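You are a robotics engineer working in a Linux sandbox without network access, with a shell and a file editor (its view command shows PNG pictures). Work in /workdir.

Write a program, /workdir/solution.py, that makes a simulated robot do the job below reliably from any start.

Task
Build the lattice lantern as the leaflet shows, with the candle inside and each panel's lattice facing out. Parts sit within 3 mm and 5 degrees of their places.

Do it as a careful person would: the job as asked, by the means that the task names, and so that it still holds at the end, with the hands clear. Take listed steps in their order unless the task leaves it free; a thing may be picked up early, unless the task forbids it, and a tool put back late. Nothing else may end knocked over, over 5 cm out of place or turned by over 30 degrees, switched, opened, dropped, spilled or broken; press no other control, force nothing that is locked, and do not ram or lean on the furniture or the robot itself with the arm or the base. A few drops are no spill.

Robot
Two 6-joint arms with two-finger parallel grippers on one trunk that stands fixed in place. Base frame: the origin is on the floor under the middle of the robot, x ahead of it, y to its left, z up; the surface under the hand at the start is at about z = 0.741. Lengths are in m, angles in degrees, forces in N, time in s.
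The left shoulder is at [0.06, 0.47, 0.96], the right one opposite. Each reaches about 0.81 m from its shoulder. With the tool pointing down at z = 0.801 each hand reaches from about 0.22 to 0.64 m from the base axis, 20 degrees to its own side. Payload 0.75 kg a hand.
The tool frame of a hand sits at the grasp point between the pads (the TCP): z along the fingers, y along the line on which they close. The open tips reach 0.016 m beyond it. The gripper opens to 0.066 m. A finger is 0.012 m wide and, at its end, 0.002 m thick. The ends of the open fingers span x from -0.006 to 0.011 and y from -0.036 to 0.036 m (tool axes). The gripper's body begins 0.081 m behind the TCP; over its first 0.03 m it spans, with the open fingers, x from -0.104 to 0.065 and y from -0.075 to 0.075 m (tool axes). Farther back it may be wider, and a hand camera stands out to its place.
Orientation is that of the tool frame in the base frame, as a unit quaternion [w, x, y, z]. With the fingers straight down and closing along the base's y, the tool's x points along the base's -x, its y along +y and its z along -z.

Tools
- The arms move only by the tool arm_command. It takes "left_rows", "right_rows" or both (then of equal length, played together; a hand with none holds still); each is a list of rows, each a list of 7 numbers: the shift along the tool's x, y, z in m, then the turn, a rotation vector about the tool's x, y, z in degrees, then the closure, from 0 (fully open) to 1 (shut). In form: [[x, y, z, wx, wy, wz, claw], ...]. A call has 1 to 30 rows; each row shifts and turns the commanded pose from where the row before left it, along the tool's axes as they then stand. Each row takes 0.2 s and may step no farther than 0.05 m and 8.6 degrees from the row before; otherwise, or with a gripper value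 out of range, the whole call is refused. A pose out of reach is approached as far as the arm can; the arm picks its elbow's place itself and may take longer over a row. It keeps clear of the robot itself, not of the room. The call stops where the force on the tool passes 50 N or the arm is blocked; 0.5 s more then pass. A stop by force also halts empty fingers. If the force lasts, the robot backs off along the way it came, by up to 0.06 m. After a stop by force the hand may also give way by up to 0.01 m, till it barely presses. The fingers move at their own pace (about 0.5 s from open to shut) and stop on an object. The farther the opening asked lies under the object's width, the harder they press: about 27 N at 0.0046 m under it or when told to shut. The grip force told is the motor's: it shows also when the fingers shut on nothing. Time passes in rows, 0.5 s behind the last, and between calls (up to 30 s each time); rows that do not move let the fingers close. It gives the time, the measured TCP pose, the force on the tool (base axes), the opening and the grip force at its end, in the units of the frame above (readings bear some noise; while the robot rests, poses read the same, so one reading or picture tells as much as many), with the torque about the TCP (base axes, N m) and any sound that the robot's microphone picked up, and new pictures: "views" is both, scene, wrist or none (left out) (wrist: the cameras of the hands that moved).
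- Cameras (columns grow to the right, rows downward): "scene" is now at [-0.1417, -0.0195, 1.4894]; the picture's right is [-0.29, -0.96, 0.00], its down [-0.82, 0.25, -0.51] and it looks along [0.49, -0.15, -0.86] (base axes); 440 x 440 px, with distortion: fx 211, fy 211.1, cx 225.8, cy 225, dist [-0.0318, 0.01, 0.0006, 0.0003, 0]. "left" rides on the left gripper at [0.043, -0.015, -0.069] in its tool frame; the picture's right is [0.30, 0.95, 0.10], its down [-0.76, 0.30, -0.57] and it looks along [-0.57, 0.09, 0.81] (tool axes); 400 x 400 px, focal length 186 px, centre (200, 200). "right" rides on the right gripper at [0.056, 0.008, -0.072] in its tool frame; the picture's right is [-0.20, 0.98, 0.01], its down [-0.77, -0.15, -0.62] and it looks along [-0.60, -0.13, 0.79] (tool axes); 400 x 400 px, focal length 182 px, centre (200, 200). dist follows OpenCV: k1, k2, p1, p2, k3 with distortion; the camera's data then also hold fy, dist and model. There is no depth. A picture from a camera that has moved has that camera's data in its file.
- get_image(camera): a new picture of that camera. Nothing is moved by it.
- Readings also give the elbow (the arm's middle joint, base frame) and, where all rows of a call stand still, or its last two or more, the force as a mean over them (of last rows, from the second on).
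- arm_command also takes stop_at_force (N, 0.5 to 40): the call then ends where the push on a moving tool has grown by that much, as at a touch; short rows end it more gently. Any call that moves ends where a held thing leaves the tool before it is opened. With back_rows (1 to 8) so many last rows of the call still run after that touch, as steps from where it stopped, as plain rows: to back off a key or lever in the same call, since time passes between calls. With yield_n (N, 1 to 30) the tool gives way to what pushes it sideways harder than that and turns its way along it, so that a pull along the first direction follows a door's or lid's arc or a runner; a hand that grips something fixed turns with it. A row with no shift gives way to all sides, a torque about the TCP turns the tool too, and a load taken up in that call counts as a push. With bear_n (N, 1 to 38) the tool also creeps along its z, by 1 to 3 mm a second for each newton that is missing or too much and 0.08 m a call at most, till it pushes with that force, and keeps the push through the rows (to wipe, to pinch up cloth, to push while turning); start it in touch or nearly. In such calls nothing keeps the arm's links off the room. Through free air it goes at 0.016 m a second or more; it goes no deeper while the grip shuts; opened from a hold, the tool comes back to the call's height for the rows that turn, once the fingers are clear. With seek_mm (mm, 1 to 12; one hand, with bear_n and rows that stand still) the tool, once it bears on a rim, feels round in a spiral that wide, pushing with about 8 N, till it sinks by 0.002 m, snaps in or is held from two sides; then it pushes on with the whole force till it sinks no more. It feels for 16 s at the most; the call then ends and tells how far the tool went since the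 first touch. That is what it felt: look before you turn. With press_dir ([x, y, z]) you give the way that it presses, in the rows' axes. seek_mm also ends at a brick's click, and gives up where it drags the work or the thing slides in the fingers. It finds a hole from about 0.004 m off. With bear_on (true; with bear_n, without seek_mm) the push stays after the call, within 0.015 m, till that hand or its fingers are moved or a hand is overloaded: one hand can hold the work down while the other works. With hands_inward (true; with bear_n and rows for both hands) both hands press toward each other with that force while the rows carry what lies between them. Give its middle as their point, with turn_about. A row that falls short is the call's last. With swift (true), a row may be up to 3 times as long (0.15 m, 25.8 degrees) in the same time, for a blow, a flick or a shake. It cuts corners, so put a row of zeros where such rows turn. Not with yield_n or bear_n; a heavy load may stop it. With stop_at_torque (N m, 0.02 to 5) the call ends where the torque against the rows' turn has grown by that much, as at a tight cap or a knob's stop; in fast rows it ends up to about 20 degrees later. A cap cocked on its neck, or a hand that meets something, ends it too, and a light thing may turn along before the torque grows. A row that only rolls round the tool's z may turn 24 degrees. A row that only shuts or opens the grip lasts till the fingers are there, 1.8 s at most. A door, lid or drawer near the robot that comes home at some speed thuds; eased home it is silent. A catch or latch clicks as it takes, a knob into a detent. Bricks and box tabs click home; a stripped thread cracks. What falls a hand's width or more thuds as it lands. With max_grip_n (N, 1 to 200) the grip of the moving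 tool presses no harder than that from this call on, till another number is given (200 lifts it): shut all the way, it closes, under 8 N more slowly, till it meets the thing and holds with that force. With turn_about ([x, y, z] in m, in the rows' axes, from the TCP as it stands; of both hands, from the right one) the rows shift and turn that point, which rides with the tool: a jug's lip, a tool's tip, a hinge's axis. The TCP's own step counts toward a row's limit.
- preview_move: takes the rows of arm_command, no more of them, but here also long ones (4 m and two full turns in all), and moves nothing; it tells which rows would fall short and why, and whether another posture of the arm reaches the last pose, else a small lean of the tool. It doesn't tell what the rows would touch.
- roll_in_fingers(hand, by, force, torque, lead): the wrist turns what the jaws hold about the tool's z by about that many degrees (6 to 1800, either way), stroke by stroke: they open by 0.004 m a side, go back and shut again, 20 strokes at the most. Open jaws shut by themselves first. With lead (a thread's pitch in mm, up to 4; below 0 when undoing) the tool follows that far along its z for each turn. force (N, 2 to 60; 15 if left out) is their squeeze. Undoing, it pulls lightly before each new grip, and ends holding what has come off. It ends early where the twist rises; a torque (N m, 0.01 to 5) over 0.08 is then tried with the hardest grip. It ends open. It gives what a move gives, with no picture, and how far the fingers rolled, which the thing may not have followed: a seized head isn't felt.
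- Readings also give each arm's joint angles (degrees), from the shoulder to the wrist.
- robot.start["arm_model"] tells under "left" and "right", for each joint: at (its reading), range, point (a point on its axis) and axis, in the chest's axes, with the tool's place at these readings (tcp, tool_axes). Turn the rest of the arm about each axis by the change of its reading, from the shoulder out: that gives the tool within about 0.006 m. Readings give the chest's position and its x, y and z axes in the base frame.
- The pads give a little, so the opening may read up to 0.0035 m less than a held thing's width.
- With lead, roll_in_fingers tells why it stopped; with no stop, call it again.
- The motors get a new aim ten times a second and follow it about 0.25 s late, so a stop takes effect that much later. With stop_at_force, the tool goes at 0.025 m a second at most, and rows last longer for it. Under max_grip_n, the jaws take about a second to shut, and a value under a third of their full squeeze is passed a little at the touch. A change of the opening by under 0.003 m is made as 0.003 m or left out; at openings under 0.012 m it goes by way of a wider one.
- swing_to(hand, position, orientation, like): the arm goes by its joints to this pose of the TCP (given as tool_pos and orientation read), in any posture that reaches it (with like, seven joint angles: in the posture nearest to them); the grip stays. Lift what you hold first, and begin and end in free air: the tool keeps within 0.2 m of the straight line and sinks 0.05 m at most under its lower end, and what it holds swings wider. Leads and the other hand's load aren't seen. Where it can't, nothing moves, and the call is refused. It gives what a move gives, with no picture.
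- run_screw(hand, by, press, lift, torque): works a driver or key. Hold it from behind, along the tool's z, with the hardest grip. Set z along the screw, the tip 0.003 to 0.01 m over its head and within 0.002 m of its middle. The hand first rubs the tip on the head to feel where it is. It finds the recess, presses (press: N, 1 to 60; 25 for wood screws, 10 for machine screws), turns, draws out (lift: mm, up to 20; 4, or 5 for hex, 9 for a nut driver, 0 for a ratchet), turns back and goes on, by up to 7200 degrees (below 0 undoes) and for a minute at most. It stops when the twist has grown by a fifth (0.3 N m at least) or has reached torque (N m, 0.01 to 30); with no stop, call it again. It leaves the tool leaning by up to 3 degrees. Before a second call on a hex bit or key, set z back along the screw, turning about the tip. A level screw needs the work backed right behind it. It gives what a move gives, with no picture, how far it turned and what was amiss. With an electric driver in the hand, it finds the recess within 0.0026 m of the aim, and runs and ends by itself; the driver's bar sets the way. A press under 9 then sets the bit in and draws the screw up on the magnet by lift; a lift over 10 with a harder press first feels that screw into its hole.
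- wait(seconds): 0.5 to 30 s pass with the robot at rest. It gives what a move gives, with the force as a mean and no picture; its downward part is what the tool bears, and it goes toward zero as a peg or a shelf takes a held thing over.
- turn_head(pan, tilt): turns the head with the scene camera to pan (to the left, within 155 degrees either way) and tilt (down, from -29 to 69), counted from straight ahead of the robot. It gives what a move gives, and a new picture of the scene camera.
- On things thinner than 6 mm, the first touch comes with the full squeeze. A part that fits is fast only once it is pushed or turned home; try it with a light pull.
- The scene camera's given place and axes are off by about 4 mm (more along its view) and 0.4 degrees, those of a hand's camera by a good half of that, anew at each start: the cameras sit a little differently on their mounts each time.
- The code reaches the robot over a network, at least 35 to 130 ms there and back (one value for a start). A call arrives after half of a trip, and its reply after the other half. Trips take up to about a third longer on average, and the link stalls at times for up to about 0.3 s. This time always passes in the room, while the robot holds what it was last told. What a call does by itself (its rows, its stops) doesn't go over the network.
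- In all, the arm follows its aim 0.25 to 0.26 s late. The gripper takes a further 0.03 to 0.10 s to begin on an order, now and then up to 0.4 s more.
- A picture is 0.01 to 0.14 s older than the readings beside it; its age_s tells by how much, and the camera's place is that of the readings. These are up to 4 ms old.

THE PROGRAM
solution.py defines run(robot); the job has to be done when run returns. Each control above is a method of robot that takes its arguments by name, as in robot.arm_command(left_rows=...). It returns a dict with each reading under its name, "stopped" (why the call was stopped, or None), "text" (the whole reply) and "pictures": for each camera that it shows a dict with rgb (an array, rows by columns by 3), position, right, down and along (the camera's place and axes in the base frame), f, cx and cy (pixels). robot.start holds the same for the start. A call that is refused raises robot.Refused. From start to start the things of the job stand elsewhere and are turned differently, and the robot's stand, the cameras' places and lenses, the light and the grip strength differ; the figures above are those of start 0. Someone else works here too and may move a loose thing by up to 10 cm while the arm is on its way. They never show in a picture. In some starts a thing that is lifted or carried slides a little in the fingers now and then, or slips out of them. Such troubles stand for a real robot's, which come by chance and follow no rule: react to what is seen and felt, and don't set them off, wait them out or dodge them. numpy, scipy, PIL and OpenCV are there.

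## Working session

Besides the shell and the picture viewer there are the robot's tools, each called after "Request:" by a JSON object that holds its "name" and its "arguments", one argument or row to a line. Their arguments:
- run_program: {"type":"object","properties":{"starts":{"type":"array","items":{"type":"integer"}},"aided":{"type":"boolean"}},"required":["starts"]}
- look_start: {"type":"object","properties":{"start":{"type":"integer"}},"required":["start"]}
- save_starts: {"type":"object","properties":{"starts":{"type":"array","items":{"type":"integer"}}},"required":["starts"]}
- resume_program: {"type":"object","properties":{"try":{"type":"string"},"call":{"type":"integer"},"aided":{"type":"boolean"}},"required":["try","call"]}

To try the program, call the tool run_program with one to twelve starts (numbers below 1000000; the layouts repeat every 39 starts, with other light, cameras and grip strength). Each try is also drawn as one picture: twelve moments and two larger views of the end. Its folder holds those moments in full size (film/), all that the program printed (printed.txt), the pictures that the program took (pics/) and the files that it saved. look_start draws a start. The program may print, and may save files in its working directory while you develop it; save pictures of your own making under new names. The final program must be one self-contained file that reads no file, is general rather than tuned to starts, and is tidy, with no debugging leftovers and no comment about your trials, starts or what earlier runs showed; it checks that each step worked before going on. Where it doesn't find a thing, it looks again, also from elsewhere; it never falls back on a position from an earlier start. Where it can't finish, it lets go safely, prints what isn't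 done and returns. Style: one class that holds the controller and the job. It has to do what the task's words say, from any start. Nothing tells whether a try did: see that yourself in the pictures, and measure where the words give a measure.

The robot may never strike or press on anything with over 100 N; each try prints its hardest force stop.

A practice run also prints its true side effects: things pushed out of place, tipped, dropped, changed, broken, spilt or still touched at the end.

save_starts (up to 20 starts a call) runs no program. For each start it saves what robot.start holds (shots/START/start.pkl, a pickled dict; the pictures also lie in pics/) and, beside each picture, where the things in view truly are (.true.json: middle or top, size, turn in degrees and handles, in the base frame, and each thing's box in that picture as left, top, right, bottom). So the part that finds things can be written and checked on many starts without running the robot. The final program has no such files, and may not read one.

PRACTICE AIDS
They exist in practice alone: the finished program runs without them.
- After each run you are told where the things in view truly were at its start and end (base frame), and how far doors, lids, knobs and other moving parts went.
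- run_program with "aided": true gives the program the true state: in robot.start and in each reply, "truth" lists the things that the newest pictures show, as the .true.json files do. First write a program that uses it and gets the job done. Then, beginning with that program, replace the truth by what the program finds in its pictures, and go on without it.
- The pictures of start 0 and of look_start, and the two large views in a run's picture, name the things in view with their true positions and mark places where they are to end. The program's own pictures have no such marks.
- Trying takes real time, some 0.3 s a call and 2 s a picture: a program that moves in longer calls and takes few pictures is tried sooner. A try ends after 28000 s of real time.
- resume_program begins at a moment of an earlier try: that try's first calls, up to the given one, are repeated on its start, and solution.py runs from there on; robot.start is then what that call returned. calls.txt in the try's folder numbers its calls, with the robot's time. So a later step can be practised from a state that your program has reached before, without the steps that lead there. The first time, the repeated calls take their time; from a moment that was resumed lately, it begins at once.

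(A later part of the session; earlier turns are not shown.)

```bash
cd /workdir; sed -n 1,300p src/d_job.py
```

```text
    # ------------------------------------------------------------------------ finding the parts

    def adopt(self, picture, part):
        """Takes a lost part's place from a picture, if it shows there."""
        score, local, growth = self.detect(picture, part)
        if score > 0.08:
            part.local, part.home, part.misses, part.sightings = local, local, 0, 0
            self.doubt(part.states, np.sqrt(np.diag(self.on_table(part, 10, 4))), afresh=True)
            if self.covariance[1, 1] > 0.025 ** 2:
                self.correct(np.eye(len(self.covariance))[1] * growth)
                self.covariance[1, 1] = 0.02 ** 2
        return score > 0.08

    def recover(self, pictures, part, place):
        """Takes a fallen part's pose from several pictures of a place, if it shows there."""
        def evidence(local):
            part.local = local
            if part.kind in FACES:
                return self.pose(part)[:3, Z] @ (self.middle(part) - place)
            return sum(len(edges) * (edge_match(picture, view[None], edges)[0] - 0.12)
                       for picture, view, edges in self.sights(pictures, [part], 8))

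        part.sightings = part.misses = 0
        poses, found = self.landings(pictures, part, place), []
        while len(poses) and len(found) < 6:
            part.local = shift(z=-self.table) @ poses[0]
            poses = poses[length(apply(poses, self.hulls(part)[0]).mean(1) - self.middle(part)) > 0.02]
            score = self.refit(part, pictures, self.jolted(part), TWELFTHS[:None if part.kind == "post" else 1])
            clear = gaps(self.middle(part)[None], np.zeros(1), self.obstacles(skip=[part])) > 0
            found.append((score * clear, part.local))
        score, local = max(found, key=lambda item: item[0])
        turns = self.likenesses(part)
        part.local = max(local @ turns[[0, len(turns) // 2]], key=evidence) if score > CERTAIN else None
        return score > CERTAIN

    def likenesses(self, part):
        middle = shift(*self.hulls(part)[0].mean(0))
        return middle @ LIKENESSES[part.kind] @ inverse(middle)

    def jolted(self, part):
        """Covariance, in a part's own axes, of small shifts and of small turns about its middle."""
        moves = adjoint(shift(*self.hulls(part)[0].mean(0))) * spread(3, 3)
        return moves @ moves.T

    @staticmethod
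    def on_table(part, sliding, turning):
        """Covariance, in a part's own axes, of so many small moves on the table."""
        moves = np.kron(np.eye(2), part.local[:3, :3].T) * ON_TABLE * np.repeat([sliding, turning], 3)
        return moves @ moves.T

    def find(self, part, by_head):
        """Searches the table for a part: with the head, if that is still worth trying, then with the hands."""
        overview = self.look_from_head()
        part.local = part.parent = None
        for member in self.family(part):
            member.facing *= member.fitted
        places = [part.last_seen] * (part.last_seen is not None) + SEARCH_PLACES
        if not (by_head and self.adopt(overview, part) or any(self.seek(part, place) for place in places)):
            part.decoys = []
            raise RuntimeError(f"{part.name} is nowhere to be seen")
        self.map_room(overview)

    def seek(self, part, place):
        """Looks for a part round a place on the table, for a fallen one from all sides; tells whether it is there."""
        place = np.r_[place, self.table]
        arm, pictures = self.free_arm(place), []
        if not part.fallen:
            self.aim_camera(arm, place[None], 0.3, keep_out=self.low_air())
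            return self.adopt(self.look(arm), part)
        covered = [other for other in self.located() if length(self.middle(other.parent or other) - place) < 0.15]
        for _ in range(6):
            self.aim_camera(arm, place + box_points(box(120, 120, 30, 31), 0.06), 0.22, pictures, keep_out=self.low_air())
            pictures.append(self.look(arm, covered))
        return self.recover(pictures, part, place)

    def low_air(self):
        """The layer over the table in which parts may stand, as an obstacle."""
        return [(shift(z=self.table), box(2000, 2000, 0, 165))]

    def free_arm(self, point):
        """The empty hand that is nearest to a point, with the other one out of its way."""
        arm = self.nearest_arm(point)
        if arm.part:
            arm = self.other(arm)
        self.park(self.other(arm))
        return arm

    def survey(self):
        """Finds the parts and calibrates both arms on them."""
        roots = [part for part in self.parts if not part.parent]
        for part in roots:
            part.local = None
        for arm in self.arms:
            home = arm.shoulder @ links(self.parked(arm))[-1]
            self.read(self.robot.swing_to(hand=arm.name, position=home[:3, 3].tolist(), orientation=[0, 0, 1, 0]))
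            self.doubt(arm.states, ARM_ERRORS, afresh=True)
            arm.slack = np.zeros(6)
        picture = self.look_from_head()
        roots = [part for part in roots if self.adopt(picture, part) or part in self.stands]
        self.map_room(picture)
        for stand in self.stands:
            if stand.local is None:
                self.find(stand, by_head=False)
        for arm in self.arms:
            near = sorted(roots, key=lambda part: length(self.middle(part) - arm.shoulder[:3, 3]))[:4]
            self.park(self.other(arm))
            postures = []
            for part in [self.base, *near, self.base, *near[1:], self.base]:
                self.aim_camera(arm, self.outline(self.family(part), 25), 0.26, (), postures, self.low_air())
                picture = self.look(arm)
                if not part.sightings:
                    self.track(picture, part)
                postures.append(arm.joints)
            if self.base.misses:
                raise RuntimeError(f"the {arm.name} hand's pictures do not agree with each other")
        self.surveyed = True

    def agreement(self, members, pictures, prior=np.diag(spread(1, 1) ** 2)):
        """How well the pictures agree with the poses of some parts; what doesn't show cannot disagree."""
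        sights = self.sights(pictures, members, 25)
        return self.align(sights, np.pad(prior, (0, 1)))[1] if sights else 1

    def confirm(self, root, pictures):
        """Raises if the pictures show that a thing on the table, with all it carries, has been moved."""
        if self.agreement(self.family(root), pictures, self.on_table(root, 1, 1)) < CONVINCING:
            root.misses = MISSES
            raise RuntimeError(f"{root.name} is not where it was")

    def measure(self, root):
        """Measures a thing on the table from two sides, and seeks it if it is gone; gives the pictures."""
        for _ in range(4):
            sought = root.local is None or root.misses >= MISSES
            if sought:
                self.find(root, by_head=len(root.decoys) < 2 and not root.fallen)
            arm, pictures = self.free_arm(self.middle(root)), []
            for _ in range(2):
                self.aim_camera(arm, self.outline(self.family(root)[1:] or [root]), 0.17, pictures)
                pictures.append(self.look(arm, self.family(root)))
            turns = self.likenesses(root)[:None if sought and root in self.stands else 1]
            prior, needed = (self.jolted(root), CERTAIN) if root.fallen else (self.on_table(root, 5, 5), CONVINCING)
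            if self.refit(root, pictures, prior, turns) > needed:
                self.track(pictures[-1], root)
                if not root.misses:
                    root.decoys = []
                    return pictures
            elif sought:
                root.decoys.append(self.middle(root)[:2])
            root.misses = MISSES
        raise RuntimeError(f"{root.name} cannot be made out")

    def inspect(self, parts, pictures):
        """Adds pictures from more sides till it is clear how some parts stand; gives the clear ones."""
        arm = pictures[0].camera
        unclear = [part for part in parts if not self.is_read(part) or self.agreement([part], pictures) < CERTAIN]
        while (unclear := [part for part in unclear if not self.make_out(part, pictures)]) and len(pictures) < 7:
            self.aim_camera(arm, self.outline(unclear[:1]), 0.17, pictures)
            pictures.append(self.look(arm, unclear))
        if len(unclear) == len(parts):
            raise RuntimeError(f"it cannot be told which way {unclear[0].name} faces")
        return [part for part in parts if part not in unclear]

    def make_out(self, part, pictures):
        """Measures how a part sits in its stand and reads its faces; tells whether that is clear now."""
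        part.facing, turns = np.zeros(2), QUARTERS[:None if part.kind == "post" else 1]
        if part.parent and self.refit(part, pictures, np.diag(PLAY[part.parent.kind] ** 2), turns) <= CONVINCING:
            if len(self.sights(pictures, [part], 25)) > 3:
                self.lose(part)
                raise RuntimeError(f"{part.name} has left its place")
            return False
        for picture in pictures if part.kind in FACES else ():
            self.read_faces(picture, part)
        return self.is_read(part)

    # ------------------------------------------------------------------------ gripping

    def excess(self, arm, part):
        """How much wider the fingers stand than when they hold this part squarely."""
        return min(arm.opening + MM - self.widths(part), key=abs)

    def holds(self, arm, part):
        return abs(self.excess(arm, part)) < 3 * MM

    def grip(self, arm, part, grasp, skew=0.0):
        """Brings the open hand over a part and shuts it; gives the grasp that it has truly got."""
        def tool(back=0.0):
            return skewed(self.pose(part) @ grasp, skew, self.jaws(part)) @ shift(z=-back)

        self.set_opening(arm, max(self.jaws(part), 0 if part.arm else 0.04))
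        self.travel(arm, self.solve(arm, tool(STAND_OFF)))
        if part.arm:
            self.measure_held(part)
        else:
            root = part.parent or part
            self.doubt(root.states, np.sqrt(np.diag(self.on_table(root, 1, 1))))
            self.confirm(root, [self.look(arm)])
        self.set_opening(arm, self.jaws(part))
        for back, tolerance in ((25, 2), (8, 2), (0, 0.8)):
            self.settle(arm, tool(back * MM), (tool() @ PINCH)[:3, 3], tolerance * MM)
        if length(between(tool() @ PINCH, self.tool(arm) @ PINCH)[:3]) < 4 * MM:
            self.set_opening(arm, 0)
            if self.holds(arm, part) or skew and arm.opening > SHUT:
                return slipped(grasp, inverse(self.pose(part)) @ self.tool(arm), 0)
        self.let_go(arm, part)
        part.fumbles.append(grasp)
        if len(part.fumbles) > 1 and not part.arm and part not in self.stands:
            self.lose(part)
        raise RuntimeError(f"the {arm.name} hand has missed {part.name}")

    def attach(self, arm, part, grasp):
        part.arm, part.parent, part.fitted, arm.part = arm, None, False, part
        part.grasp, part.local = grasp, inverse(grasp)
        self.doubt(part.states, spread(1.5, 1.5), afresh=True)

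    def let_go(self, arm, part):
        """Opens the fingers a little and draws the hand back along them."""
        arm.part = None
        self.set_opening(arm, self.jaws(part))
        self.glide(arm, self.tool(arm) @ shift(z=-STAND_OFF))

    def check_hold(self, arm):
        """Raises, and marks the part as lost, if it has left the fingers; what hangs by an end is put down first."""
        part = arm.part
        if part and not self.holds(arm, part):
            if arm.opening > SHUT:
                self.set_down(part)
            arm.part = None
            self.lose(part)
            raise RuntimeError(f"{part.name} has slipped")

    def lose(self, part):
        part.fitted, part.fallen, part.last_seen = False, True, self.middle(part)[:2]
        part.arm = part.parent = part.local = None
        self.strays.append(part)

    def pick(self, arm, part, grasp, skew):
        stand, lift = part.parent, self.lift(part)
        self.park(self.other(arm))
        self.attach(arm, part, self.grip(arm, part, grasp, skew))
        if stand:
            self.doubt(stand.states, 2 * ON_TABLE)
        self.glide(arm, shift(z=lift) @ self.tool(arm))
        if skew and part.kind != "panel" and self.excess(arm, part) > 0.6 * MM:
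            self.set_down(part)
            raise RuntimeError(f"{part.name} sat askew in the fingers")
        self.check_hold(arm)

    def measure_held(self, part):
        """Measures, with both hands' cameras, how a part sits in the fingers; gives the pictures."""
        self.check_hold(part.arm)
        pictures = [self.look(arm, [part]) for arm in (self.other(part.arm), part.arm)]
        for slip in (3, 10):
            part.local = inverse(slipped(part.grasp, inverse(part.local), 2.5))
            moves = adjoint(inverse(part.local) @ PINCH) * spread((slip, 0.6, slip), (0.5, slip, 0.5))
            moves[3 + X] *= part.kind not in BARS
            score, part.misses = self.refit(part, pictures, moves @ moves.T), 0
            self.track(pictures[0], part)
            if score > CONVINCING and not part.misses:
                break
        if score <= CONVINCING:
            raise RuntimeError(f"{part.name} cannot be made out in the fingers")
        self.track(pictures[1], part)
        return pictures

    def hand_over(self, part, taker, grasp, meeting):
        giver = part.arm
        self.park(taker)
        self.travel(giver, self.solve(giver, meeting @ inverse(part.local)))
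        self.aim_camera(taker, self.outline([part]), 0.17)
        self.measure_held(part)
        self.attach(taker, part, self.grip(taker, part, grasp))
        self.let_go(giver, part)
        self.check_hold(taker)

    def set_down(self, part, keep_out=()):
        """Puts a held part on a free place of the table, lying if the grasp allows it."""
        arm, others = part.arm, self.obstacles(skip=[part]) + list(keep_out)
        self.park(self.other(arm))
        x, y, yaws = combinations(np.arange(0.24, 0.6, 0.03), SIDE[arm.name] * np.arange(-0.1, 0.6, 0.03),
                                  np.arange(12) * 30 * DEG)
        lying = RESTS[part.kind][0]
        rests = [shift(z=-apply(lying, self.hulls(part)[0])[:, Z].min()) @ lying] + [shift()] * (part.kind in FACES)
        places = np.vstack([shift(x, y, self.table) @ turn(Z, yaws) @ rest for rest in rests])
        tools = places @ inverse(part.local)
        joints = self.solve(arm, np.array([tools, shift(z=LIFT) @ tools @ shift(z=-STAND_OFF)]))
        costs = (strain(joints).max(0) + 0.2 * length(joints[0] - arm.joints) + 5 * length(places[:, :2, 3] - HANDY_PLACE)
                 - 300 * self.margin(part, places, others) + 10 * (np.arange(len(places)) >= len(x)))
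        hand = hand_balls(self.jaws(part))
        usable = (index for batch in np.array_split(np.argsort(costs)[:np.isfinite(costs).sum()], 20) if len(batch)
                  for index in batch[self.clearance(arm, joints[0, batch], hand, others) > 0])
        place = places[next(usable, costs.argmin())]
        self.travel(arm, self.solve(arm, shift(z=LIFT) @ place @ inverse(part.local)))
        for height in (0.01, -MM):
            self.glide(arm, shift(z=height) @ place @ inverse(part.local))
        part.arm, part.local = None, shift(z=-self.table) @ place
        self.doubt(part.states, np.sqrt(np.diag(self.on_table(part, 3, 3))), afresh=True)
        self.let_go(arm, part)

    def put_aside(self, part, keep_out):
        self.measure(part)
```

```bash
cd /workdir; sed -n 301,600p src/d_job.py
```

```text
        costs = self.pickings(part)
        if np.isinf(costs.min()):
            raise RuntimeError(f"{part.name} cannot be taken out of the way")
        skew, hand, grasp = np.unravel_index(costs.argmin(), costs.shape)
        self.pick(self.arms[hand], part, self.grasps(part)[0][grasp], SKEWS[skew])
        self.set_down(part, keep_out)

    def nudge(self, panel):
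        """Drags a panel that lies too flat to be pinched, with the shut fingers on its face, till an edge stands out."""
        start, middle, others, moves = panel.local, self.middle(panel), self.obstacles(skip=[panel]), []
        for step in np.vstack([TUMBLES[:, :3, X] * distance for distance in (0.025, 0.04)]):
            panel.local = start @ shift(*step)
            sheet = apply(self.pose(panel), box_points(self.hulls(panel)[0] * [1, 0, 1], 3 * MM))
            if gaps(sheet, np.zeros(1), others) > -1.5 * MM:
                moves.append((self.pickings(panel).min() + 50 * length(step), self.middle(panel) - middle))
        panel.local = start
        cost, move = min(moves, key=lambda item: item[0], default=(np.inf, np.zeros(3)))
        yaws, tilts = combinations(np.arange(0, 360, 15) * DEG, np.arange(-48, 49, 12) * DEG)
        strokes = np.array([fingertips_at(middle + share * move + [0, 0, rise], yaws, tilts)
                            for share, rise in ((0, LIFT), (0, FINE), (0, 0), (1, 0), (1, LIFT))])
        arm = self.free_arm(middle)
        joints = self.solve(arm, strokes)
        gap = np.min([self.clearance(arm, stage, hand_balls(0, FINE), others) for stage in joints], 0)
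        costs = np.where(gap > 0, cost + strain(joints).max(0) + abs(tilts), np.inf)
        if np.isinf(costs.min()):
            raise RuntimeError(f"{panel.name} lies where it cannot be taken")
        self.set_opening(arm, 0)
        self.travel(arm, joints[0, costs.argmin()])
        self.settle(arm, strokes[1, costs.argmin()], middle, MM)
        self.glide(arm, strokes[2:, costs.argmin()], 4 * MM, catch_up=0)
        self.lose(panel)

    def slide(self, stand):
        """Slides the base or the rack to a better place, or clears the way for that; tells whether there is one."""
        move = self.better_place(stand)
        if move and move.arm.part:
            self.set_down(move.arm.part)
        elif move and move.in_way:
            self.put_aside(move.in_way[0], [(pose, self.hulls(stand)[0]) for pose in move.way])
        elif move:
            self.drag(stand, move.arm, move.grasp, move.way[1:])
        return bool(move)

    def drag(self, stand, arm, grasp, way):
        self.park(self.other(arm))
        grasp, start = self.grip(arm, stand, grasp), self.pose(stand)
        try:
            for pose in way:
                self.glide(arm, pose @ grasp, 0.006)
                if not self.holds(arm, stand):
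                    raise RuntimeError(f"{stand.name} has slipped out of the fingers")
        finally:
            stand.local = stand.local @ twist(between(start, self.tool(arm) @ inverse(grasp)) * (ON_TABLE > 0))
            self.doubt(stand.states, 4 * ON_TABLE)
            self.let_go(arm, stand)
        self.measure(stand)

    # ------------------------------------------------------------------------ fitting

    def above(self, part, heights):
        """Poses of a part at these heights over its seat."""
        return self.pose(self.base) @ part.seat @ shift(z=heights)

    def offset(self, part):
        return between(self.above(part, 0), self.pose(part))

    def height(self, part):
        """How high the higher end of a part is over its seat."""
        offset = self.offset(part)
        return offset[Z] + abs(offset[3 + Y]) * min(self.hulls(part)[0, 1, X], PITCH * MM)

    def lower(self, part, heights, pace=0.012, catch_up=0.75):
        self.glide(part.arm, self.above(part, heights) @ inverse(part.local), pace, catch_up)

    def watch(self, part):
        """Measures a held part against the lantern, and raises if the hand can no longer bring it in."""
        self.doubt(self.base.states, ON_TABLE)
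        pictures = self.measure_held(part)
        self.confirm(self.base, pictures)
        joints = self.solve(part.arm, self.above(part, np.array([SLIDE, self.mouth(part.kind)])) @ inverse(part.local))
        if (joints != joints.clip(*STOPS)).any():
            raise RuntimeError(f"{part.name} has turned too far in the fingers")
        return pictures

    def pass_ledge(self, part, ledge, aside):
        """Tries once to lower a part past heights at which it can catch, with the aim this far aside.

        If it lands on a rim, it is rubbed round (but no panel, which would tip the posts) and, failing that,
        raised again. Gives how far off the part has landed, or None if it is in.
        """
        def entered():
            if self.height(part) < ledge[-1] - ENTERED:
                self.watch(part)
            return self.height(part) < ledge[-1] - ENTERED

        gently, clear = part.kind == "panel", self.above(part, self.mouth(part.kind) + POISE)
        aims = self.above(part, ledge[[0, 0, -1]] + np.array([4, 1, -4.2 if gently else -5.5]) * MM) @ shift(*aside)
        self.settle(part.arm, aims[0] @ inverse(part.local), aims[0, :3, 3], 0.8 * MM)
        self.glide(part.arm, aims[1:] @ inverse(part.local), 2 * MM)
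        landing = self.offset(part)[:2]
        if gently and self.height(part) > ledge[-1] - 2.5 * MM:
            self.glide(part.arm, aims[-1] @ inverse(part.local))
        if entered():
            return None
        if not gently:
            self.glide(part.arm, aims[-1] @ SPIRAL @ inverse(part.local), 2 * MM, catch_up=0)
            if entered():
                return None
        self.glide(part.arm, clear @ inverse(part.local), catch_up=0)
        self.watch(part)
        return landing

    def sink(self, part):
        """Lowers a part into its seat, ledge by ledge and stage by stage, as far as the fingers have room."""
        arm, depths = part.arm, np.linspace(0, 1.5 * SLIDE * (part.kind == "panel"), 7)
        room = self.clearance(arm, self.solve(arm, self.above(part, depths) @ inverse(part.local)),
                              hand_balls(self.jaws(part), FINE), self.obstacles(arm))
        depth, aside, misses, snags = depths[room.clip(None, 5 * MM).argmax()], np.zeros(2), 0, 0
        ledges = np.array(HANDLING[part.kind].ledges) * MM * self.scale
        while (height := self.height(part)) > depth + (1.7 + 0.5 * snags) * MM and misses < 8 and snags < 5:
            ahead = ledges[height > ledges[:, -1] - ENTERED]
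            if len(ahead):
                landing = self.pass_ledge(part, ahead[0], aside)
                if landing is not None:
                    misses += 1
                    aside = self.random.normal(-0.3 * landing.clip(-2 * MM, 2 * MM), 0.12 * MM * min(misses, 7))
                continue
            aim = max(height - 0.02, depth - (1.5 + 2 * snags) * MM)
            self.lower(part, aim, 4 * MM, catch_up=0.75 * (height < ledges.min() - 0.015))
            stuck = self.offset(part)[Z] > max(aim, depth) + 6 * MM
            snags += stuck or aim < depth
            if stuck and part.kind == "panel" and len(part.watched_from) < 3:
                raise RuntimeError(f"{part.name} does not run in its grooves")
            if stuck:
                self.lower(part, self.offset(part)[Z] + 3 * MM, catch_up=0)
                self.watch(part)
        if height > min(depth + SLIDE, ledges.min() - ENTERED) or length(self.offset(part)[:2]) > 0.01:
            raise RuntimeError(f"{part.name} does not go into its seat")

    def insert(self, part):
        """Brings a held part over its seat, lowers it in under the other hand's camera and lets it go.

        A part that has lain on the table only has its faces read there, as its route may have to change.
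        """
        arm, helper, mouth = part.arm, self.other(part.arm), self.mouth(part.kind)
        self.park(helper)
        self.travel(arm, self.solve(arm, self.above(part, mouth + HOVER) @ inverse(part.local)))
        swept = self.solve(arm, self.above(part, np.linspace(0, mouth, 3)) @ inverse(part.local))
        rim = box_points(self.hulls(part)[0] * [1, 1, 0], 0.02)
        self.aim_camera(helper, thinned(np.vstack(apply(self.above(part, mouth + np.array([MM, 0.014])), rim)), 40),
                        0.11 + 0.4 * np.ptp(rim[:, X]), postures=part.watched_from,
                        keep_out=[item for joints in swept for item in self.arm_boxes(arm, joints)])
        pictures = self.watch(part)
        if not self.is_read(part):
            self.inspect([part], pictures)
            return
        part.watched_from.append(helper.joints)
        try:
            self.lower(part, mouth + POISE)
            self.watch(part)
            self.sink(part)
        except RuntimeError:
            self.reviewed = False
            if arm.part:
                self.lower(part, mouth + HOVER, catch_up=0)
            raise
        part.arm, part.parent, part.local = None, self.base, part.seat.copy()
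        self.doubt(part.states, PLAY["base"], afresh=True)
        self.let_go(arm, part)
        self.doubt(self.base.states, 2 * ON_TABLE)
        self.check_seat(part, [self.look(camera, [part]) for camera in (helper, arm)])

    def check_seat(self, part, pictures):
        """Measures whether a part sits in its seat, and looks from more sides before it says no."""
        for _ in range(3):
            seen = self.refit(part, pictures, np.diag(PLAY["base"] ** 2)) > CONVINCING
            error = between(part.seat, part.local) * [part.kind != "panel", 1, 1, 1, 1, part.kind != "candle"]
            part.fitted = bool(seen and length(error[:3]) < 3 * MM and length(error[3:]) < 4 * DEG)
            if part.fitted:
                part.local = part.seat @ twist(error.clip(-SEATED, SEATED))
                self.doubt(part.states, SEATED, afresh=True)
                return
            arm = self.free_arm(self.middle(part))
            self.aim_camera(arm, self.outline([part]), 0.17, pictures)
            pictures = pictures[-2:] + [self.look(arm, [part])]
        if not seen:
            self.lose(part)
        raise RuntimeError(f"{part.name} does not sit in its seat")

    # ------------------------------------------------------------------------ the job

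    def undone(self):
        """The parts that are still to be fitted, in the leaflet's order."""
        return [part for kind in ORDER for part in self.all_of(kind) if not part.fitted]

    def next_parts(self):
        """Measures the parts to choose from next; where there is trouble, loose ones and those in a stand take turns."""
        parts = [part for part in self.undone() if part.kind == self.undone()[0].kind]
        first = min(parts, key=lambda part: (part.parent is not self.base, part.rounds, not part.fallen))
        parts = [part for part in parts if part is first or part.parent and part.parent is first.parent]
        for part in parts:
            part.rounds += 1
            part.fallen |= part.rounds > 2 and not part.parent
        pictures = self.measure(first.parent or first)
        if first.parent:
            parts = self.inspect(parts, pictures)
            if first.parent.kind == "rack":
                self.slide(first.parent)
        return parts

    def fit_next(self):
        """Fits one more part, or makes room for it."""
        for stand in self.stands:
            if (stand.local is None or stand.misses >= MISSES) and (stand is self.base or self.family(stand)[1:]):
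                self.measure(stand)
        if not self.family(self.base)[1:] and self.slides < 8 and self.slide(self.base):
            self.slides += 1
            return
        parts = [arm.part for arm in self.arms if arm.part]
        if parts and parts[0].kind != self.undone()[0].kind:
            self.set_down(parts.pop())
        if not parts:
            parts = self.next_parts()
        route = self.next_route(parts)
        if not route and parts[0].kind == "panel" and not (parts[0].parent or parts[0].arm):
            self.nudge(parts[0])
            raise RuntimeError(f"{parts[0].name} had no free edge")
        if not route and parts[0].kind != "panel" and parts[0].arm:
            self.set_down(parts[0])
        if not route:
            raise RuntimeError(f"{parts[0].name} cannot be brought to a seat")
        part, part.seat = route.part, route.seat
        for arm, grasp, meeting in route.legs:
            if meeting is not None:
                self.hand_over(part, arm, grasp, meeting)
            elif not part.arm:
                self.pick(arm, part, grasp, route.skew)
        self.insert(part)
        self.reviewed = bool(self.undone())

    def review(self):
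        """Checks that all that has been fitted still sits in its seat."""
        pictures = self.measure(self.base)
        for part in self.family(self.base)[1:]:
            if part.fitted and self.agreement([part], pictures) < CONVINCING:
                self.check_seat(part, pictures)
        self.reviewed = True

    def next_step(self):
        for arm in self.arms:
            self.check_hold(arm)
        if not self.surveyed:
            self.survey()
        elif not self.reviewed:
            self.review()
        elif self.strays:
            self.measure(self.strays.pop())
        else:
            self.fit_next()

    def attempt(self, step, *arguments):
        """Runs a step and tells whether it worked."""
        try:
            step(*arguments)
        except Exception as trouble:
            print(f"Trouble: {trouble}")
            return False
        return True

    def build(self):
        troubles = 0
        while (self.undone() or not self.reviewed) and troubles < PATIENCE:
            troubles += not self.attempt(self.next_step)
        for arm in self.arms:
            if self.attempt(self.check_hold, arm) and arm.part:
                self.attempt(self.set_down, arm.part)
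        for arm in self.arms:
            self.attempt(self.park, arm)
        if self.undone():
            print("Not fitted:", ", ".join(part.name for part in self.undone()))


def run(robot):
    LanternBuilder(robot).build()
```

```bash
cd /workdir; cat src/b_see.py
```

```text
class LanternBuilder:
    """Controls both arms and builds the lantern."""

    def __init__(self, robot):
        self.robot = robot
        self.random = np.random.default_rng(0)
        self.table, self.scale = 0.741, 1.0
        self.covariance = np.diag([0.008, 0.05]) ** 2
        self.parts = []
        self.arms = [self.new_arm(name) for name in SIDE]
        self.head = Record(name="scene", mount=camera_pose(robot.start["pictures"]["scene"]))
        self.stands = self.list_parts()
        self.base = self.stands[0]
        self.room, self.shared, self.strays, self.slides = None, {}, [], 0
        self.surveyed, self.reviewed = False, True
        self.read(robot.start)

    # ------------------------------------------------------------------------ the estimate

    def new_states(self, deviations):
        """Adds unknowns to the filter and returns their indices."""
        first = len(self.covariance)
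        self.covariance = np.pad(self.covariance, (0, len(deviations)))
        states = np.arange(first, len(self.covariance))
        self.doubt(states, deviations)
        return states

    def doubt(self, states, deviations, afresh=False):
        """Adds uncertainty to some unknowns, or sets it afresh."""
        if afresh:
            self.covariance[states] = 0
            self.covariance[:, states] = 0
        self.covariance[states, states] += deviations ** 2

    def new_arm(self, name):
        start, shoulder, states = self.robot.start, shift(0.06, 0.47 * SIDE[name], 0.96), self.new_states(ARM_ERRORS)
        return Record(
            name=name, shoulder=shoulder, joints=None, aim=None, slack=np.zeros(6), closure=0.0,
            opening=FULL_OPENING, part=None, states=states,
            stand=shoulder, stand_states=states[:6], offsets=np.zeros(6), offset_states=states[6:12],
            mount=inverse(self.told_tool(name, start)) @ camera_pose(start["pictures"][name]), mount_states=states[12:],
            jitter=np.zeros(6), jitter_states=self.new_states(np.zeros(6)))

    def new_part(self, kind, parent=None, local=None, deviations=np.zeros(6)):
        """A part's local pose counts from the hand that holds it, its parent, or else the table."""
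        name = f"{kind} {len(self.all_of(kind)) + 1}"
        part = Record(name=name, kind=kind, parent=parent, arm=None, local=local, home=local, seat=None, grasp=None,
                      fitted=False, fallen=False, states=self.new_states(deviations), sightings=0, misses=0, rounds=0,
                      facing=np.zeros(2), last_seen=None, decoys=[], watched_from=[], fumbles=[])
        self.parts.append(part)
        return part

    def list_parts(self):
        """Enters all that the job needs, and gives the things on which others stand."""
        base, rack, holder = (self.new_part(kind) for kind in ("base", "rack", "holder"))
        for slot in RACK_SLOTS:
            self.new_part("panel", rack, shift(0, slot * MM, 10 * MM), PLAY["rack"])
        for x, y in CORNERS:
            self.new_part("post", holder, shift(35 * x * MM, 35 * y * MM, 16 * MM), PLAY["holder"])
        for kind in ("candle", "rail", "rail", "handle"):
            self.new_part(kind)
        return base, rack, holder

    def all_of(self, kind):
        return [part for part in self.parts if part.kind == kind]

    def family(self, part):
        return [part] + [child for child in self.parts if child.parent is part]

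    def located(self):
        return [part for part in self.parts if (part.parent or part).local is not None]

    def other(self, arm):
        return self.arms[arm is self.arms[0]]

    def tool(self, arm, joints=None):
        """True pose of the tool at the present joint readings, or at the given ones."""
        return arm.stand @ links((arm.joints if joints is None else joints) + arm.offsets)[-1]

    def solve(self, arm, tools):
        """Joint readings at which the tool truly has these poses."""
        return solve_links(inverse(arm.stand) @ tools) - arm.offsets

    def eye(self, camera):
        if camera is self.head:
            return camera.mount
        return self.tool(camera) @ camera.mount @ twist(camera.jitter)

    def pose(self, part):
        if part.arm:
            return self.tool(part.arm) @ part.local
        return (self.pose(part.parent) if part.parent else shift(z=self.table)) @ part.local

    def is_read(self, part):
        """Tells whether it is known which way the part's grooves or lattice face."""
        return part.kind not in FACES or all(part.facing[axis] >= 1 for axis in FACES[part.kind][3])

    def shape(self, part):
        return SHAPES["unseen post" if part.kind == "post" and not part.sightings else part.kind]

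    def hulls(self, part):
        return SHAPES[part.kind].hulls * self.scale

    def middle(self, part):
        return apply(self.pose(part), self.hulls(part)[0]).mean(0)

    def tool_motion(self, arm):
        """How the tool moves in the room with each unknown."""
        motion = np.zeros((6, len(self.covariance)))
        motion[:, arm.stand_states] = adjoint(arm.stand)
        motion[:, arm.offset_states] = joint_twists(arm.stand @ links(arm.joints + arm.offsets))
        return motion

    def part_motion(self, part):
        """How a part moves in the room with each unknown."""
        pose = self.pose(part)
        if part.arm:
            motion = self.tool_motion(part.arm)
        elif part.parent:
            motion = self.part_motion(part.parent)
            motion[:3, 1] += (pose - self.pose(part.parent))[:3, 3]
        else:
            motion = np.zeros((6, len(self.covariance)))
            motion[Z, 0] = 1
        motion[:, part.states] = adjoint(pose)
        return motion

    def seen_motion(self, part, arm):
        """How a part moves and grows before a hand's camera with each unknown, in the part's axes."""
        motion = self.tool_motion(arm)
        motion[:, arm.mount_states] = motion[:, arm.jitter_states] = adjoint(self.eye(arm))
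        motion = adjoint(inverse(self.pose(part))) @ (self.part_motion(part) - motion)
        return np.vstack([motion, np.arange(len(self.covariance)) == 1])

    def correct(self, change):
        """Applies a step of the filter to all that it estimates."""
        self.table += change[0]
        self.scale *= 1 + change[1]
        for arm in self.arms:
            arm.stand = arm.stand @ twist(change[arm.stand_states])
            arm.offsets = arm.offsets + change[arm.offset_states]
            arm.mount = arm.mount @ twist(change[arm.mount_states])
            arm.jitter = arm.jitter + change[arm.jitter_states]
        for part in self.parts:
            if part.local is not None:
                part.local = part.local @ twist(change[part.states])
            if part.parent:
                part.local[:3, 3] *= 1 + change[1]

    # ------------------------------------------------------------------------ tracking

    def screens(self):
        """Poses and boxes of the parts, which can block a view."""
        return [(self.pose(part), self.shape(part).boxes * self.scale) for part in self.located()]

    def picture(self, camera, shot):
        """A developed picture that knows from where it was taken and where the hands were."""
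        picture = develop(shot)
        if camera is self.head:
            camera.mount = camera_pose(shot)
        picture.camera, picture.eye = camera, self.eye(camera)
        picture.hands = [(self.tool(arm), hand_boxes(arm.opening)[:-1 if arm is camera else None])
                         for arm in self.arms]
        return picture

    def in_view(self, picture, points):
        """Tells which points of the room the picture shows."""
        eye = picture.eye
        shown = in_frame(picture, project(picture, apply(inverse(eye), points)))
        for pose, boxes in picture.hands + self.screens():
            if shown.any():
                shown[shown] = ~hidden(points[shown], eye[:3, 3], pose, boxes)
        return shown

    def edges_of(self, part, frame):
        """A part's edges at their true size, with its pose in the wanted axes given as frame."""
        edges = self.shape(part).edges.copy()
        edges[:, :12] = (edges[:, :12].reshape(-1, 3) @ frame[:3, :3].T).reshape(-1, 12)
        edges[:, :3] = edges[:, :3] * self.scale + frame[:3, 3]
        edges[:, 12] += 100 * self.parts.index(part)
        return edges

    def sight(self, picture, members):
        """The picture, the first member's pose before its camera, and the members' edge points that show."""
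        pose = self.pose(members[0])
        edges = np.vstack([self.edges_of(member, inverse(pose) @ self.pose(member)) for member in members])
        view = inverse(picture.eye) @ pose
        sight = inverse(view)[:3, 3] - edges[:, :3]
        pixels, along = trace(picture, view, edges)
        facing = np.maximum((sight * edges[:, 6:9]).sum(1), (sight * edges[:, 9:12]).sum(1)) > 0
        spaced = np.diff(np.cumsum(length(along).clip(0, 1.5)) // 1.5, prepend=0) > 0
        edges = edges[facing & spaced & (length(along) > 0.15) & in_frame(picture, pixels)]
        return picture, view, edges[self.in_view(picture, apply(pose, edges[:, :3]))]

    def sights(self, pictures, members, least):
        """The sights in which more than so many edge points show."""
        return [sight for sight in (self.sight(picture, members) for picture in pictures) if len(sight[2]) > least]

    def align(self, sights, prior):
        """Searches the prior's range for the twist and growth that lay a part's edges on the pictures'.

        Each sight is a picture, the part's pose before its camera, and the edges that show in it.
        Gives the step and its score.
        """
        values, vectors = np.linalg.eigh(prior)
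        basis = (vectors * np.sqrt(values.clip(0))).T
        sights = [(picture, view, balanced(edges)) for picture, view, edges in sights]
        reach = max(length(length(trace(picture, view @ grown(basis), edges)[0]
                                  - trace(picture, view, edges)[0]).mean(1)) for picture, view, edges in sights)
        best, count = np.zeros((1, 7)), int(np.clip(60 * reach ** 2, 150, 5000))
        for width in 1.3 * 0.65 ** np.arange(2 + int(3.5 * np.log(reach + 1))):
            draws = np.vstack([best, np.resize(best, (count, 7)) + self.random.normal(0, width, (count, 7))])
            poses = grown(draws @ basis)
            scores = np.average([edge_match(picture, view @ poses, edges) for picture, view, edges in sights], 0,
                                [len(edges) for _, _, edges in sights]) - 0.002 * (draws ** 2).sum(1)
            best, count = draws[np.argsort(-scores)[:count // 30]], max(150, count * 2 // 3)
        return best[0] @ basis, scores.max()

    def fit_edges(self, picture, view, edges, prior, step):
        """Refines a twist on the picture's edges; gives its information and the share of edges found."""
        view = view @ grown(step)
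        pixels, along = trace(picture, view, edges)
        normals = along[:, ::-1] * [-1, 1] / length(along)[:, None]
        offsets, strengths = edge_peaks(picture, pixels, normals)
        points, numbers = apply(view, edges[:, :3]), edges[:, 12].astype(int)
        slope = np.c_[normals, -(normals * points[:, :2]).sum(1) / points[:, 2]] * picture.focal / points[:, 2:]
        slope = slope @ view[:3, :3]
        jacobian = np.c_[slope, np.cross(edges[:, :3], slope), (slope * edges[:, :3]).sum(1)]
        offsets = offsets + (jacobian @ step)[:, None]
        first, second = cKDTree(pixels).query_pairs(3.0, output_type="ndarray").T
        twins = (numbers[first] != numbers[second]) & (abs((normals[first] * normals[second]).sum(1)) > 0.9)
        bias = np.full(len(edges), 0.15)
        bias[np.r_[first[twins], second[twins]]] = 0.6
        variance = 0.3 ** 2 + np.bincount(numbers)[numbers] * bias ** 2
        rows = np.arange(len(edges))
        for width in (1.6, 1.3, 1.0, 0.8, 0.7, 0.7):
            errors = offsets - (jacobian @ step)[:, None]
            votes = strengths * np.exp(-0.5 * (errors / width) ** 2)
            nearest = votes.argmax(1)
            weighted = jacobian.T * votes[rows, nearest] / variance
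            information, pull = weighted @ jacobian, weighted @ offsets[rows, nearest]
            force = np.linalg.solve(np.eye(7) + information @ prior, pull)
            step = prior @ force
        return Record(information=information, pull=pull, surprise=force @ step,
                      support=np.average((votes[rows, nearest] / 0.4).clip(0, 1), weights=1 / bias))

    def track(self, picture, part):
        """Measures a part, with all that is fitted to it, in a hand's newest picture, and updates the estimate.

        Where a thing on the table doesn't match, the estimate is loosened so that the next picture can mend it.
        """
        family = self.family(part)
        _, view, edges = sight = self.sight(picture, [part] + [child for child in family[1:] if child.fitted])
        if len(edges) < 15:
            return
        motion = self.seen_motion(part, picture.camera)
        prior = motion @ self.covariance @ motion.T
        step = np.zeros(7)
        if np.sqrt(np.trace(prior[:3, :3])) * picture.focal > length(view[:3, 3]):
            step, _ = self.align([self.sight(picture, family) if family[1:] else sight], prior)
            edges = edges[in_frame(picture, trace(picture, view @ twist(step), edges)[0])]
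        fit = self.fit_edges(picture, view, edges, prior, step) if len(edges) >= 15 else None
        resting = not (part.parent or part.arm or part.fallen)
        if not fit or fit.support < (0.8 if resting else 0.58) or fit.surprise > 30:
            part.misses += len(edges) > 25
            if resting and len(edges) > 25:
                self.doubt(part.states, np.sqrt(np.diag(self.on_table(part, 4, 3))))
                self.doubt(picture.camera.states, 0.1 * ARM_ERRORS * (part in self.stands))
            return
        gain = self.covariance @ motion.T @ np.linalg.inv(np.eye(7) + fit.information @ prior)
        self.covariance -= gain @ fit.information @ motion @ self.covariance
        self.covariance = (self.covariance + self.covariance.T) / 2
        self.correct(gain @ fit.pull)
        picture.eye = self.eye(picture.camera)
        part.sightings, part.misses, part.last_seen = part.sightings + 1, 0, self.middle(part)[:2]

    def read_faces(self, picture, part):
        """Weighs which faces are dark in the middle (groove, lattice), and turns the model to suit."""
        depth, inner, border, axes = FACES[part.kind]
        heights, across = combinations(np.linspace(0.3, 0.82, 10) * self.hulls(part).max(),
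                                       np.r_[-border, np.linspace(-inner, inner, 5), border] * self.scale * MM)
        patch = np.column_stack([np.full(len(across), (depth + 0.3) * self.scale * MM), across, heights])
        for axis, side in itertools.product(axes, (1, -1)):
            view = inverse(picture.eye) @ self.pose(part) @ QUARTERS[axis + 1 - side]
            toward = inverse(view)[:3, 3] - patch.mean(0)
            pixels = project(picture, apply(view, patch)).reshape(10, 7, 2)
            rows = self.in_view(picture, apply(picture.eye @ view, patch)).reshape(10, 7).all(1)
            rows &= length(pixels[:, 0] - pixels[:, -1]) > 8
            if rows.sum() >= 3 and toward[X] > max(0.4 * abs(toward[Y]), 0.2 * length(toward)):
                light = lookup(picture.colour[..., 1], pixels)[rows]
                darker = np.median(light[:, [0, -1]].min(1) - light[:, 1:-1].mean(1))
                part.facing[axis] += side * np.clip((darker - 0.2) * 4, -0.7, 0.7)
        x, y = part.facing < 0
        quarters = 2 * y if part.kind == "panel" else [[0, 3], [1, 2]][int(x)][int(y)]
        part.facing = np.roll(abs(part.facing), quarters)
        self.reframe(part, QUARTERS[quarters])

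    def reframe(self, part, change):
        """Moves a part's own axes, and its uncertainty with them."""
        part.local = part.local @ change
        self.covariance[part.states] = adjoint(inverse(change)) @ self.covariance[part.states]
        self.covariance[:, part.states] = self.covariance[:, part.states] @ adjoint(inverse(change)).T

    def refit(self, part, pictures, prior, turns=QUARTERS[:1]):
        """Seeks a part's pose anew in several pictures at once, near each of some turns; gives the score."""
        prior, start, best, found = np.pad(prior, (0, 1)), part.local, 0, part.local
        members = [member for member in self.family(part) if member is part or member.fitted or len(turns) > 1]
        part.sightings += 1
        for guess in turns:
            part.local = start @ guess
            if sights := self.sights(pictures, members, 8):
                step, score = self.align(sights, prior)
                if score > best:
                    best, found = score, part.local @ twist(step)
        part.local = found if best > CONVINCING else start
        self.doubt(part.states, np.minimum(np.sqrt(np.diag(prior)[:6]), spread(0.8, 1)), afresh=True)
        return best

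    def observe(self, arm, shot, leave=()):
        """Updates the estimate from a picture of this hand's camera, leaving some parts out."""
        arm.jitter = np.zeros(6)
        self.doubt(arm.jitter_states, spread(0.2, 0.05), afresh=True)
        self.doubt(arm.stand_states, spread(0.07, 0))
        picture = self.picture(arm, shot)
        roots = [part for part in self.located() if not part.parent]
        for root in sorted(roots, key=lambda part: (part not in self.stands, -len(self.sight(picture, [part])[2]))):
            for part in self.family(root):
                if part not in leave and (part.sightings or part in self.stands or root.kind == "rack"):
                    self.track(picture, part)
                if root.misses:
                    break
        return picture

    # ------------------------------------------------------------------------ searching

    def table_map(self, picture, image, height=0.0):
        """An image's values over the grid of the table top."""
        points = np.dstack([*np.meshgrid(GRID_X, GRID_Y, indexing="ij"), np.full(GRID, self.table + height)])
        return lookup(image, project(picture, apply(inverse(picture.eye), points)))

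    def segment(self, picture):
        """Colours against the table's, how much each pixel looks like the table, and where known parts show."""
        shown = self.table_map(picture, picture.colour)[20:80, 50:-60].reshape(-1, 3)
        shown = shown[shown[:, 1] > 4]
        if len(shown) < 100:
            shown = picture.colour.reshape(-1, 3)
        colour = picture.colour - np.median(shown[shown[:, 0] <= np.percentile(shown[:, 0], 40)], 0)
        bare = np.exp(-0.5 * (colour[..., 0] ** 2 + colour[..., 2] ** 2) / 0.12 ** 2)
        sure = bare ** 8 * (abs(colour[..., 1]) < 0.7)
        colour[..., 1] -= cv2.blur(sure * colour[..., 1], (101, 101)) / (cv2.blur(sure, (101, 101)) + 0.01)
        bare *= np.clip(2.5 - colour[..., 1] / 0.2, 0, 1)
        known, view = np.zeros(bare.shape, np.uint8), inverse(picture.eye)
        for part in self.located():
            for bounds in self.hulls(part):
                corners = project(picture, apply(view @ self.pose(part), box_points(bounds, 1)))
                cv2.fillConvexPoly(known, cv2.convexHull(corners.round().astype(np.int32)), 1)
        return colour, bare, cv2.dilate(known, np.ones((5, 5))).astype(np.float32)

    def detect(self, picture, part):
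        """Searches a picture for a lost part, with all it carries, that stands on the table.

        Gives the best score, and the local pose and the growth that belong to it.
        """
        colour, bare, known = self.segment(picture)
        ground, family = np.maximum(bare, 0.7 * known), self.family(part)
        unlike = np.min([length((colour[..., :2] - np.float32(COLOURS[kind])) / np.float32([0.16, 0.5]))
                         for kind in {member.kind for member in family}], 0)
        likeness = np.exp(-0.5 * unlike ** 2) * (1 - bare) * (1 - known)
        frames = [member.local if member.parent else np.eye(4) for member in family]
        edges = np.vstack([self.edges_of(member, frame) for member, frame in zip(family, frames)])
        core = thinned(edges[:, :3] - 3 * MM * (edges[:, 6:9] + edges[:, 9:12]), 70)
        upper = thinned(edges[np.minimum(edges[:, 8], edges[:, 11]) > -0.5], 110)
        rim = box_points(self.hulls(part)[0] + [[-0.017], [0.017]], 0.025)
        rim = rim[rim[:, Z] == np.unique(rim[:, Z])[1]]
        view = inverse(picture.eye) @ shift(z=self.table)

        def colour_match(places):
            away = 0 if part.last_seen is None else length(places[:, :2, 3] - part.last_seen) / 0.3
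            return (lookup(likeness, project(picture, apply(view @ places, core))).mean(1) / (1 + away ** 4)
                    * lookup(ground, project(picture, apply(view @ places, rim))).mean(1))

        likely = cv2.blur(self.table_map(picture, likeness, self.hulls(part)[0, :, Z].mean()), (3, 3))
        for x, y in part.decoys:
            likely[np.hypot(GRID_X[:, None] - x, GRID_Y - y) < 0.035] = 0
        spots = np.argwhere(likely[:120:2, ::2] > 0.15) * 2
        best = (0, None, 0)
        if not len(spots):
            return best
        index, yaws = combinations(np.arange(len(spots)), np.arange(0, 360 if family[5:] else 180, 7.5) * DEG)
        places = shift(GRID_X[spots[index, 0]], GRID_Y[spots[index, 1]]) @ turn(Z, yaws)
        scores = np.hstack([colour_match(chunk) for chunk in np.array_split(places, len(places) // 4000 + 1)])
        places = places[np.argsort(-scores)[:2500]]
        scores = colour_match(places) * (0.3 + edge_match(picture, view @ places, upper))
        prior = np.diag([*spread((7, 7, 0), (0, 0, 5)) ** 2, self.covariance[1, 1]])
        for _ in range(8):
            place = places[scores.argmax()]
            scores[length(between(place, places) / spread(16, 12)) < 1] = -1
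            part.local = place
            sight = self.sight(picture, family)
            part.local = None
            if len(sight[2]) > 12:
                step, score = self.align([sight], prior)
                score *= colour_match(place @ grown(step[None]))[0]
                if score > best[0]:
                    best = (score, place @ twist(step), step[6])
        return best

    def relief(self):
        """Map of how high the known parts stand over the table."""
        heights = np.zeros(GRID, np.float32)
        for pose, bounds in self.obstacles():
            points = apply(pose, box_points(bounds, 0.7 * CELL))
            cells = ((points[:, :2] - [GRID_X[0], GRID_Y[0]]) / CELL).round().astype(int).clip(0, np.array(GRID) - 1)
            np.maximum.at(heights, tuple(cells.T), points[:, Z] - self.table)
        return heights

    def clues(self, picture, part):
        """How much each pixel looks like a lost part, and the edges that no known part accounts for."""
        colour, bare, known = self.segment(picture)
        unlike = length((colour[..., :2] - np.float32(COLOURS[part.kind])) / np.float32([0.3, 0.8]))
        strange = np.ones(bare.shape, np.uint8)
        for other in self.located():
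            columns, rows = trace(*self.sight(picture, [other]))[0].round().astype(int).T
            strange[rows, columns] = 0
        return (np.exp(-0.5 * unlike ** 2) * (1 - bare) * (1 - 0.15 * known),
                picture.edges * cv2.erode(strange, np.ones((3, 3)))[..., None])

    def landings(self, pictures, part, place, count=150000):
        """Poses in which a fallen part may lie or lean near a place, bred to match the pictures; the best comes first."""
        random, heights, clues = self.random, self.relief(), [self.clues(picture, part) for picture in pictures]
        middle = shift(*-self.hulls(part)[0].mean(0))
        edges = balanced(self.edges_of(part, middle), 60)
        core = thinned(edges[:, :3] - 3 * MM * (edges[:, 6:9] + edges[:, 9:12]), 24)
        hull = apply(middle, np.vstack([box_points(bounds, 0.012) for bounds in self.hulls(part)]))

        def landed(poses, sunk):
            points = apply(poses, hull)
            gap = (points[..., Z] - self.table - self.on_map(heights, points)).min(1)
            return shift(z=gap.clip(-sunk, 0.1 * sunk) - gap) @ poses

        def match(poses, blur):
            total = 0
            for picture, (likeness, strange) in zip(pictures, clues):
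                soft = Record(focal=picture.focal, centre=picture.centre, edges=cv2.GaussianBlur(strange, (0, 0), blur))
                views = inverse(picture.eye) @ poses
                total += (edge_match(soft, views, edges) + 0.02) * lookup(likeness, project(soft, apply(views, core))).mean(1)
            for decoy in part.decoys:
                total *= 1 - 0.5 * (length(poses[:, :2, 3] - decoy) < 0.035)
            return total * (self.on_map(self.room.distances, apply(poses, core))[..., 1] > 0.01).mean(1)

        tilts = random.normal(0, random.choice([0, 0, 20, 20, 60], count)) * DEG
        poses = (shift(*random.normal(place[:2], 0.085, (count, 2)).T, 1) @ turn(Z, random.uniform(-np.pi, np.pi, count))
                 @ turn(Y, tilts) @ random.choice(RESTS[part.kind], count))
        batches = [landed(batch, 0) for batch in np.split(poses, 50)]
        for kept, blur in ((3000, 3), (1500, 2), (1000, 1.2), (600, 0.6)):
            scores = np.hstack([match(batch, blur) for batch in batches])
            poses, scores = np.vstack(batches)[np.argsort(-scores)[:kept]], -np.sort(-scores)[:kept]
            for _ in range(18000 // kept):
                tried = landed(poses @ twist(random.laplace(0, blur * spread(0.9, 1.2), (kept, 6))), 0.02)
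                gains = (match(tried, blur) - scores).clip(0)
                poses[gains > 0], scores = tried[gains > 0], scores + gains
            batches = [poses]
        return poses[np.argsort(-scores)] @ middle

    # ------------------------------------------------------------------------ readings

    @staticmethod
    def told_tool(name, reply):
        pose = shift(*reply[f"{name}_tool_pos"])
        pose[:3, :3] = Rotation.from_quat(np.roll(reply[f"{name}_orientation"], -1)).as_matrix()
        return pose

    def read(self, reply):
        """Takes over a reply's readings; the tool's pose sharpens the rounded joint angles."""
        for arm in self.arms:
            mirror = -SIDE[arm.name]
            joints = np.delete(reply[f"{arm.name}_joint angles"], 2) * [mirror, 1, 1, mirror, 1, mirror] * DEG
            frames = arm.shoulder @ links(joints)
            weights = np.array([8, 8, 8, 1, 1, 1])
            jacobian = weights[:, None] * joint_twists(inverse(frames[-1]) @ frames)
            error = weights * between(frames[-1], self.told_tool(arm.name, reply))
            arm.joints = joints + np.linalg.solve(jacobian.T @ jacobian + np.eye(6), jacobian.T @ error)
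            arm.opening = reply[f"{arm.name}_width"]
```

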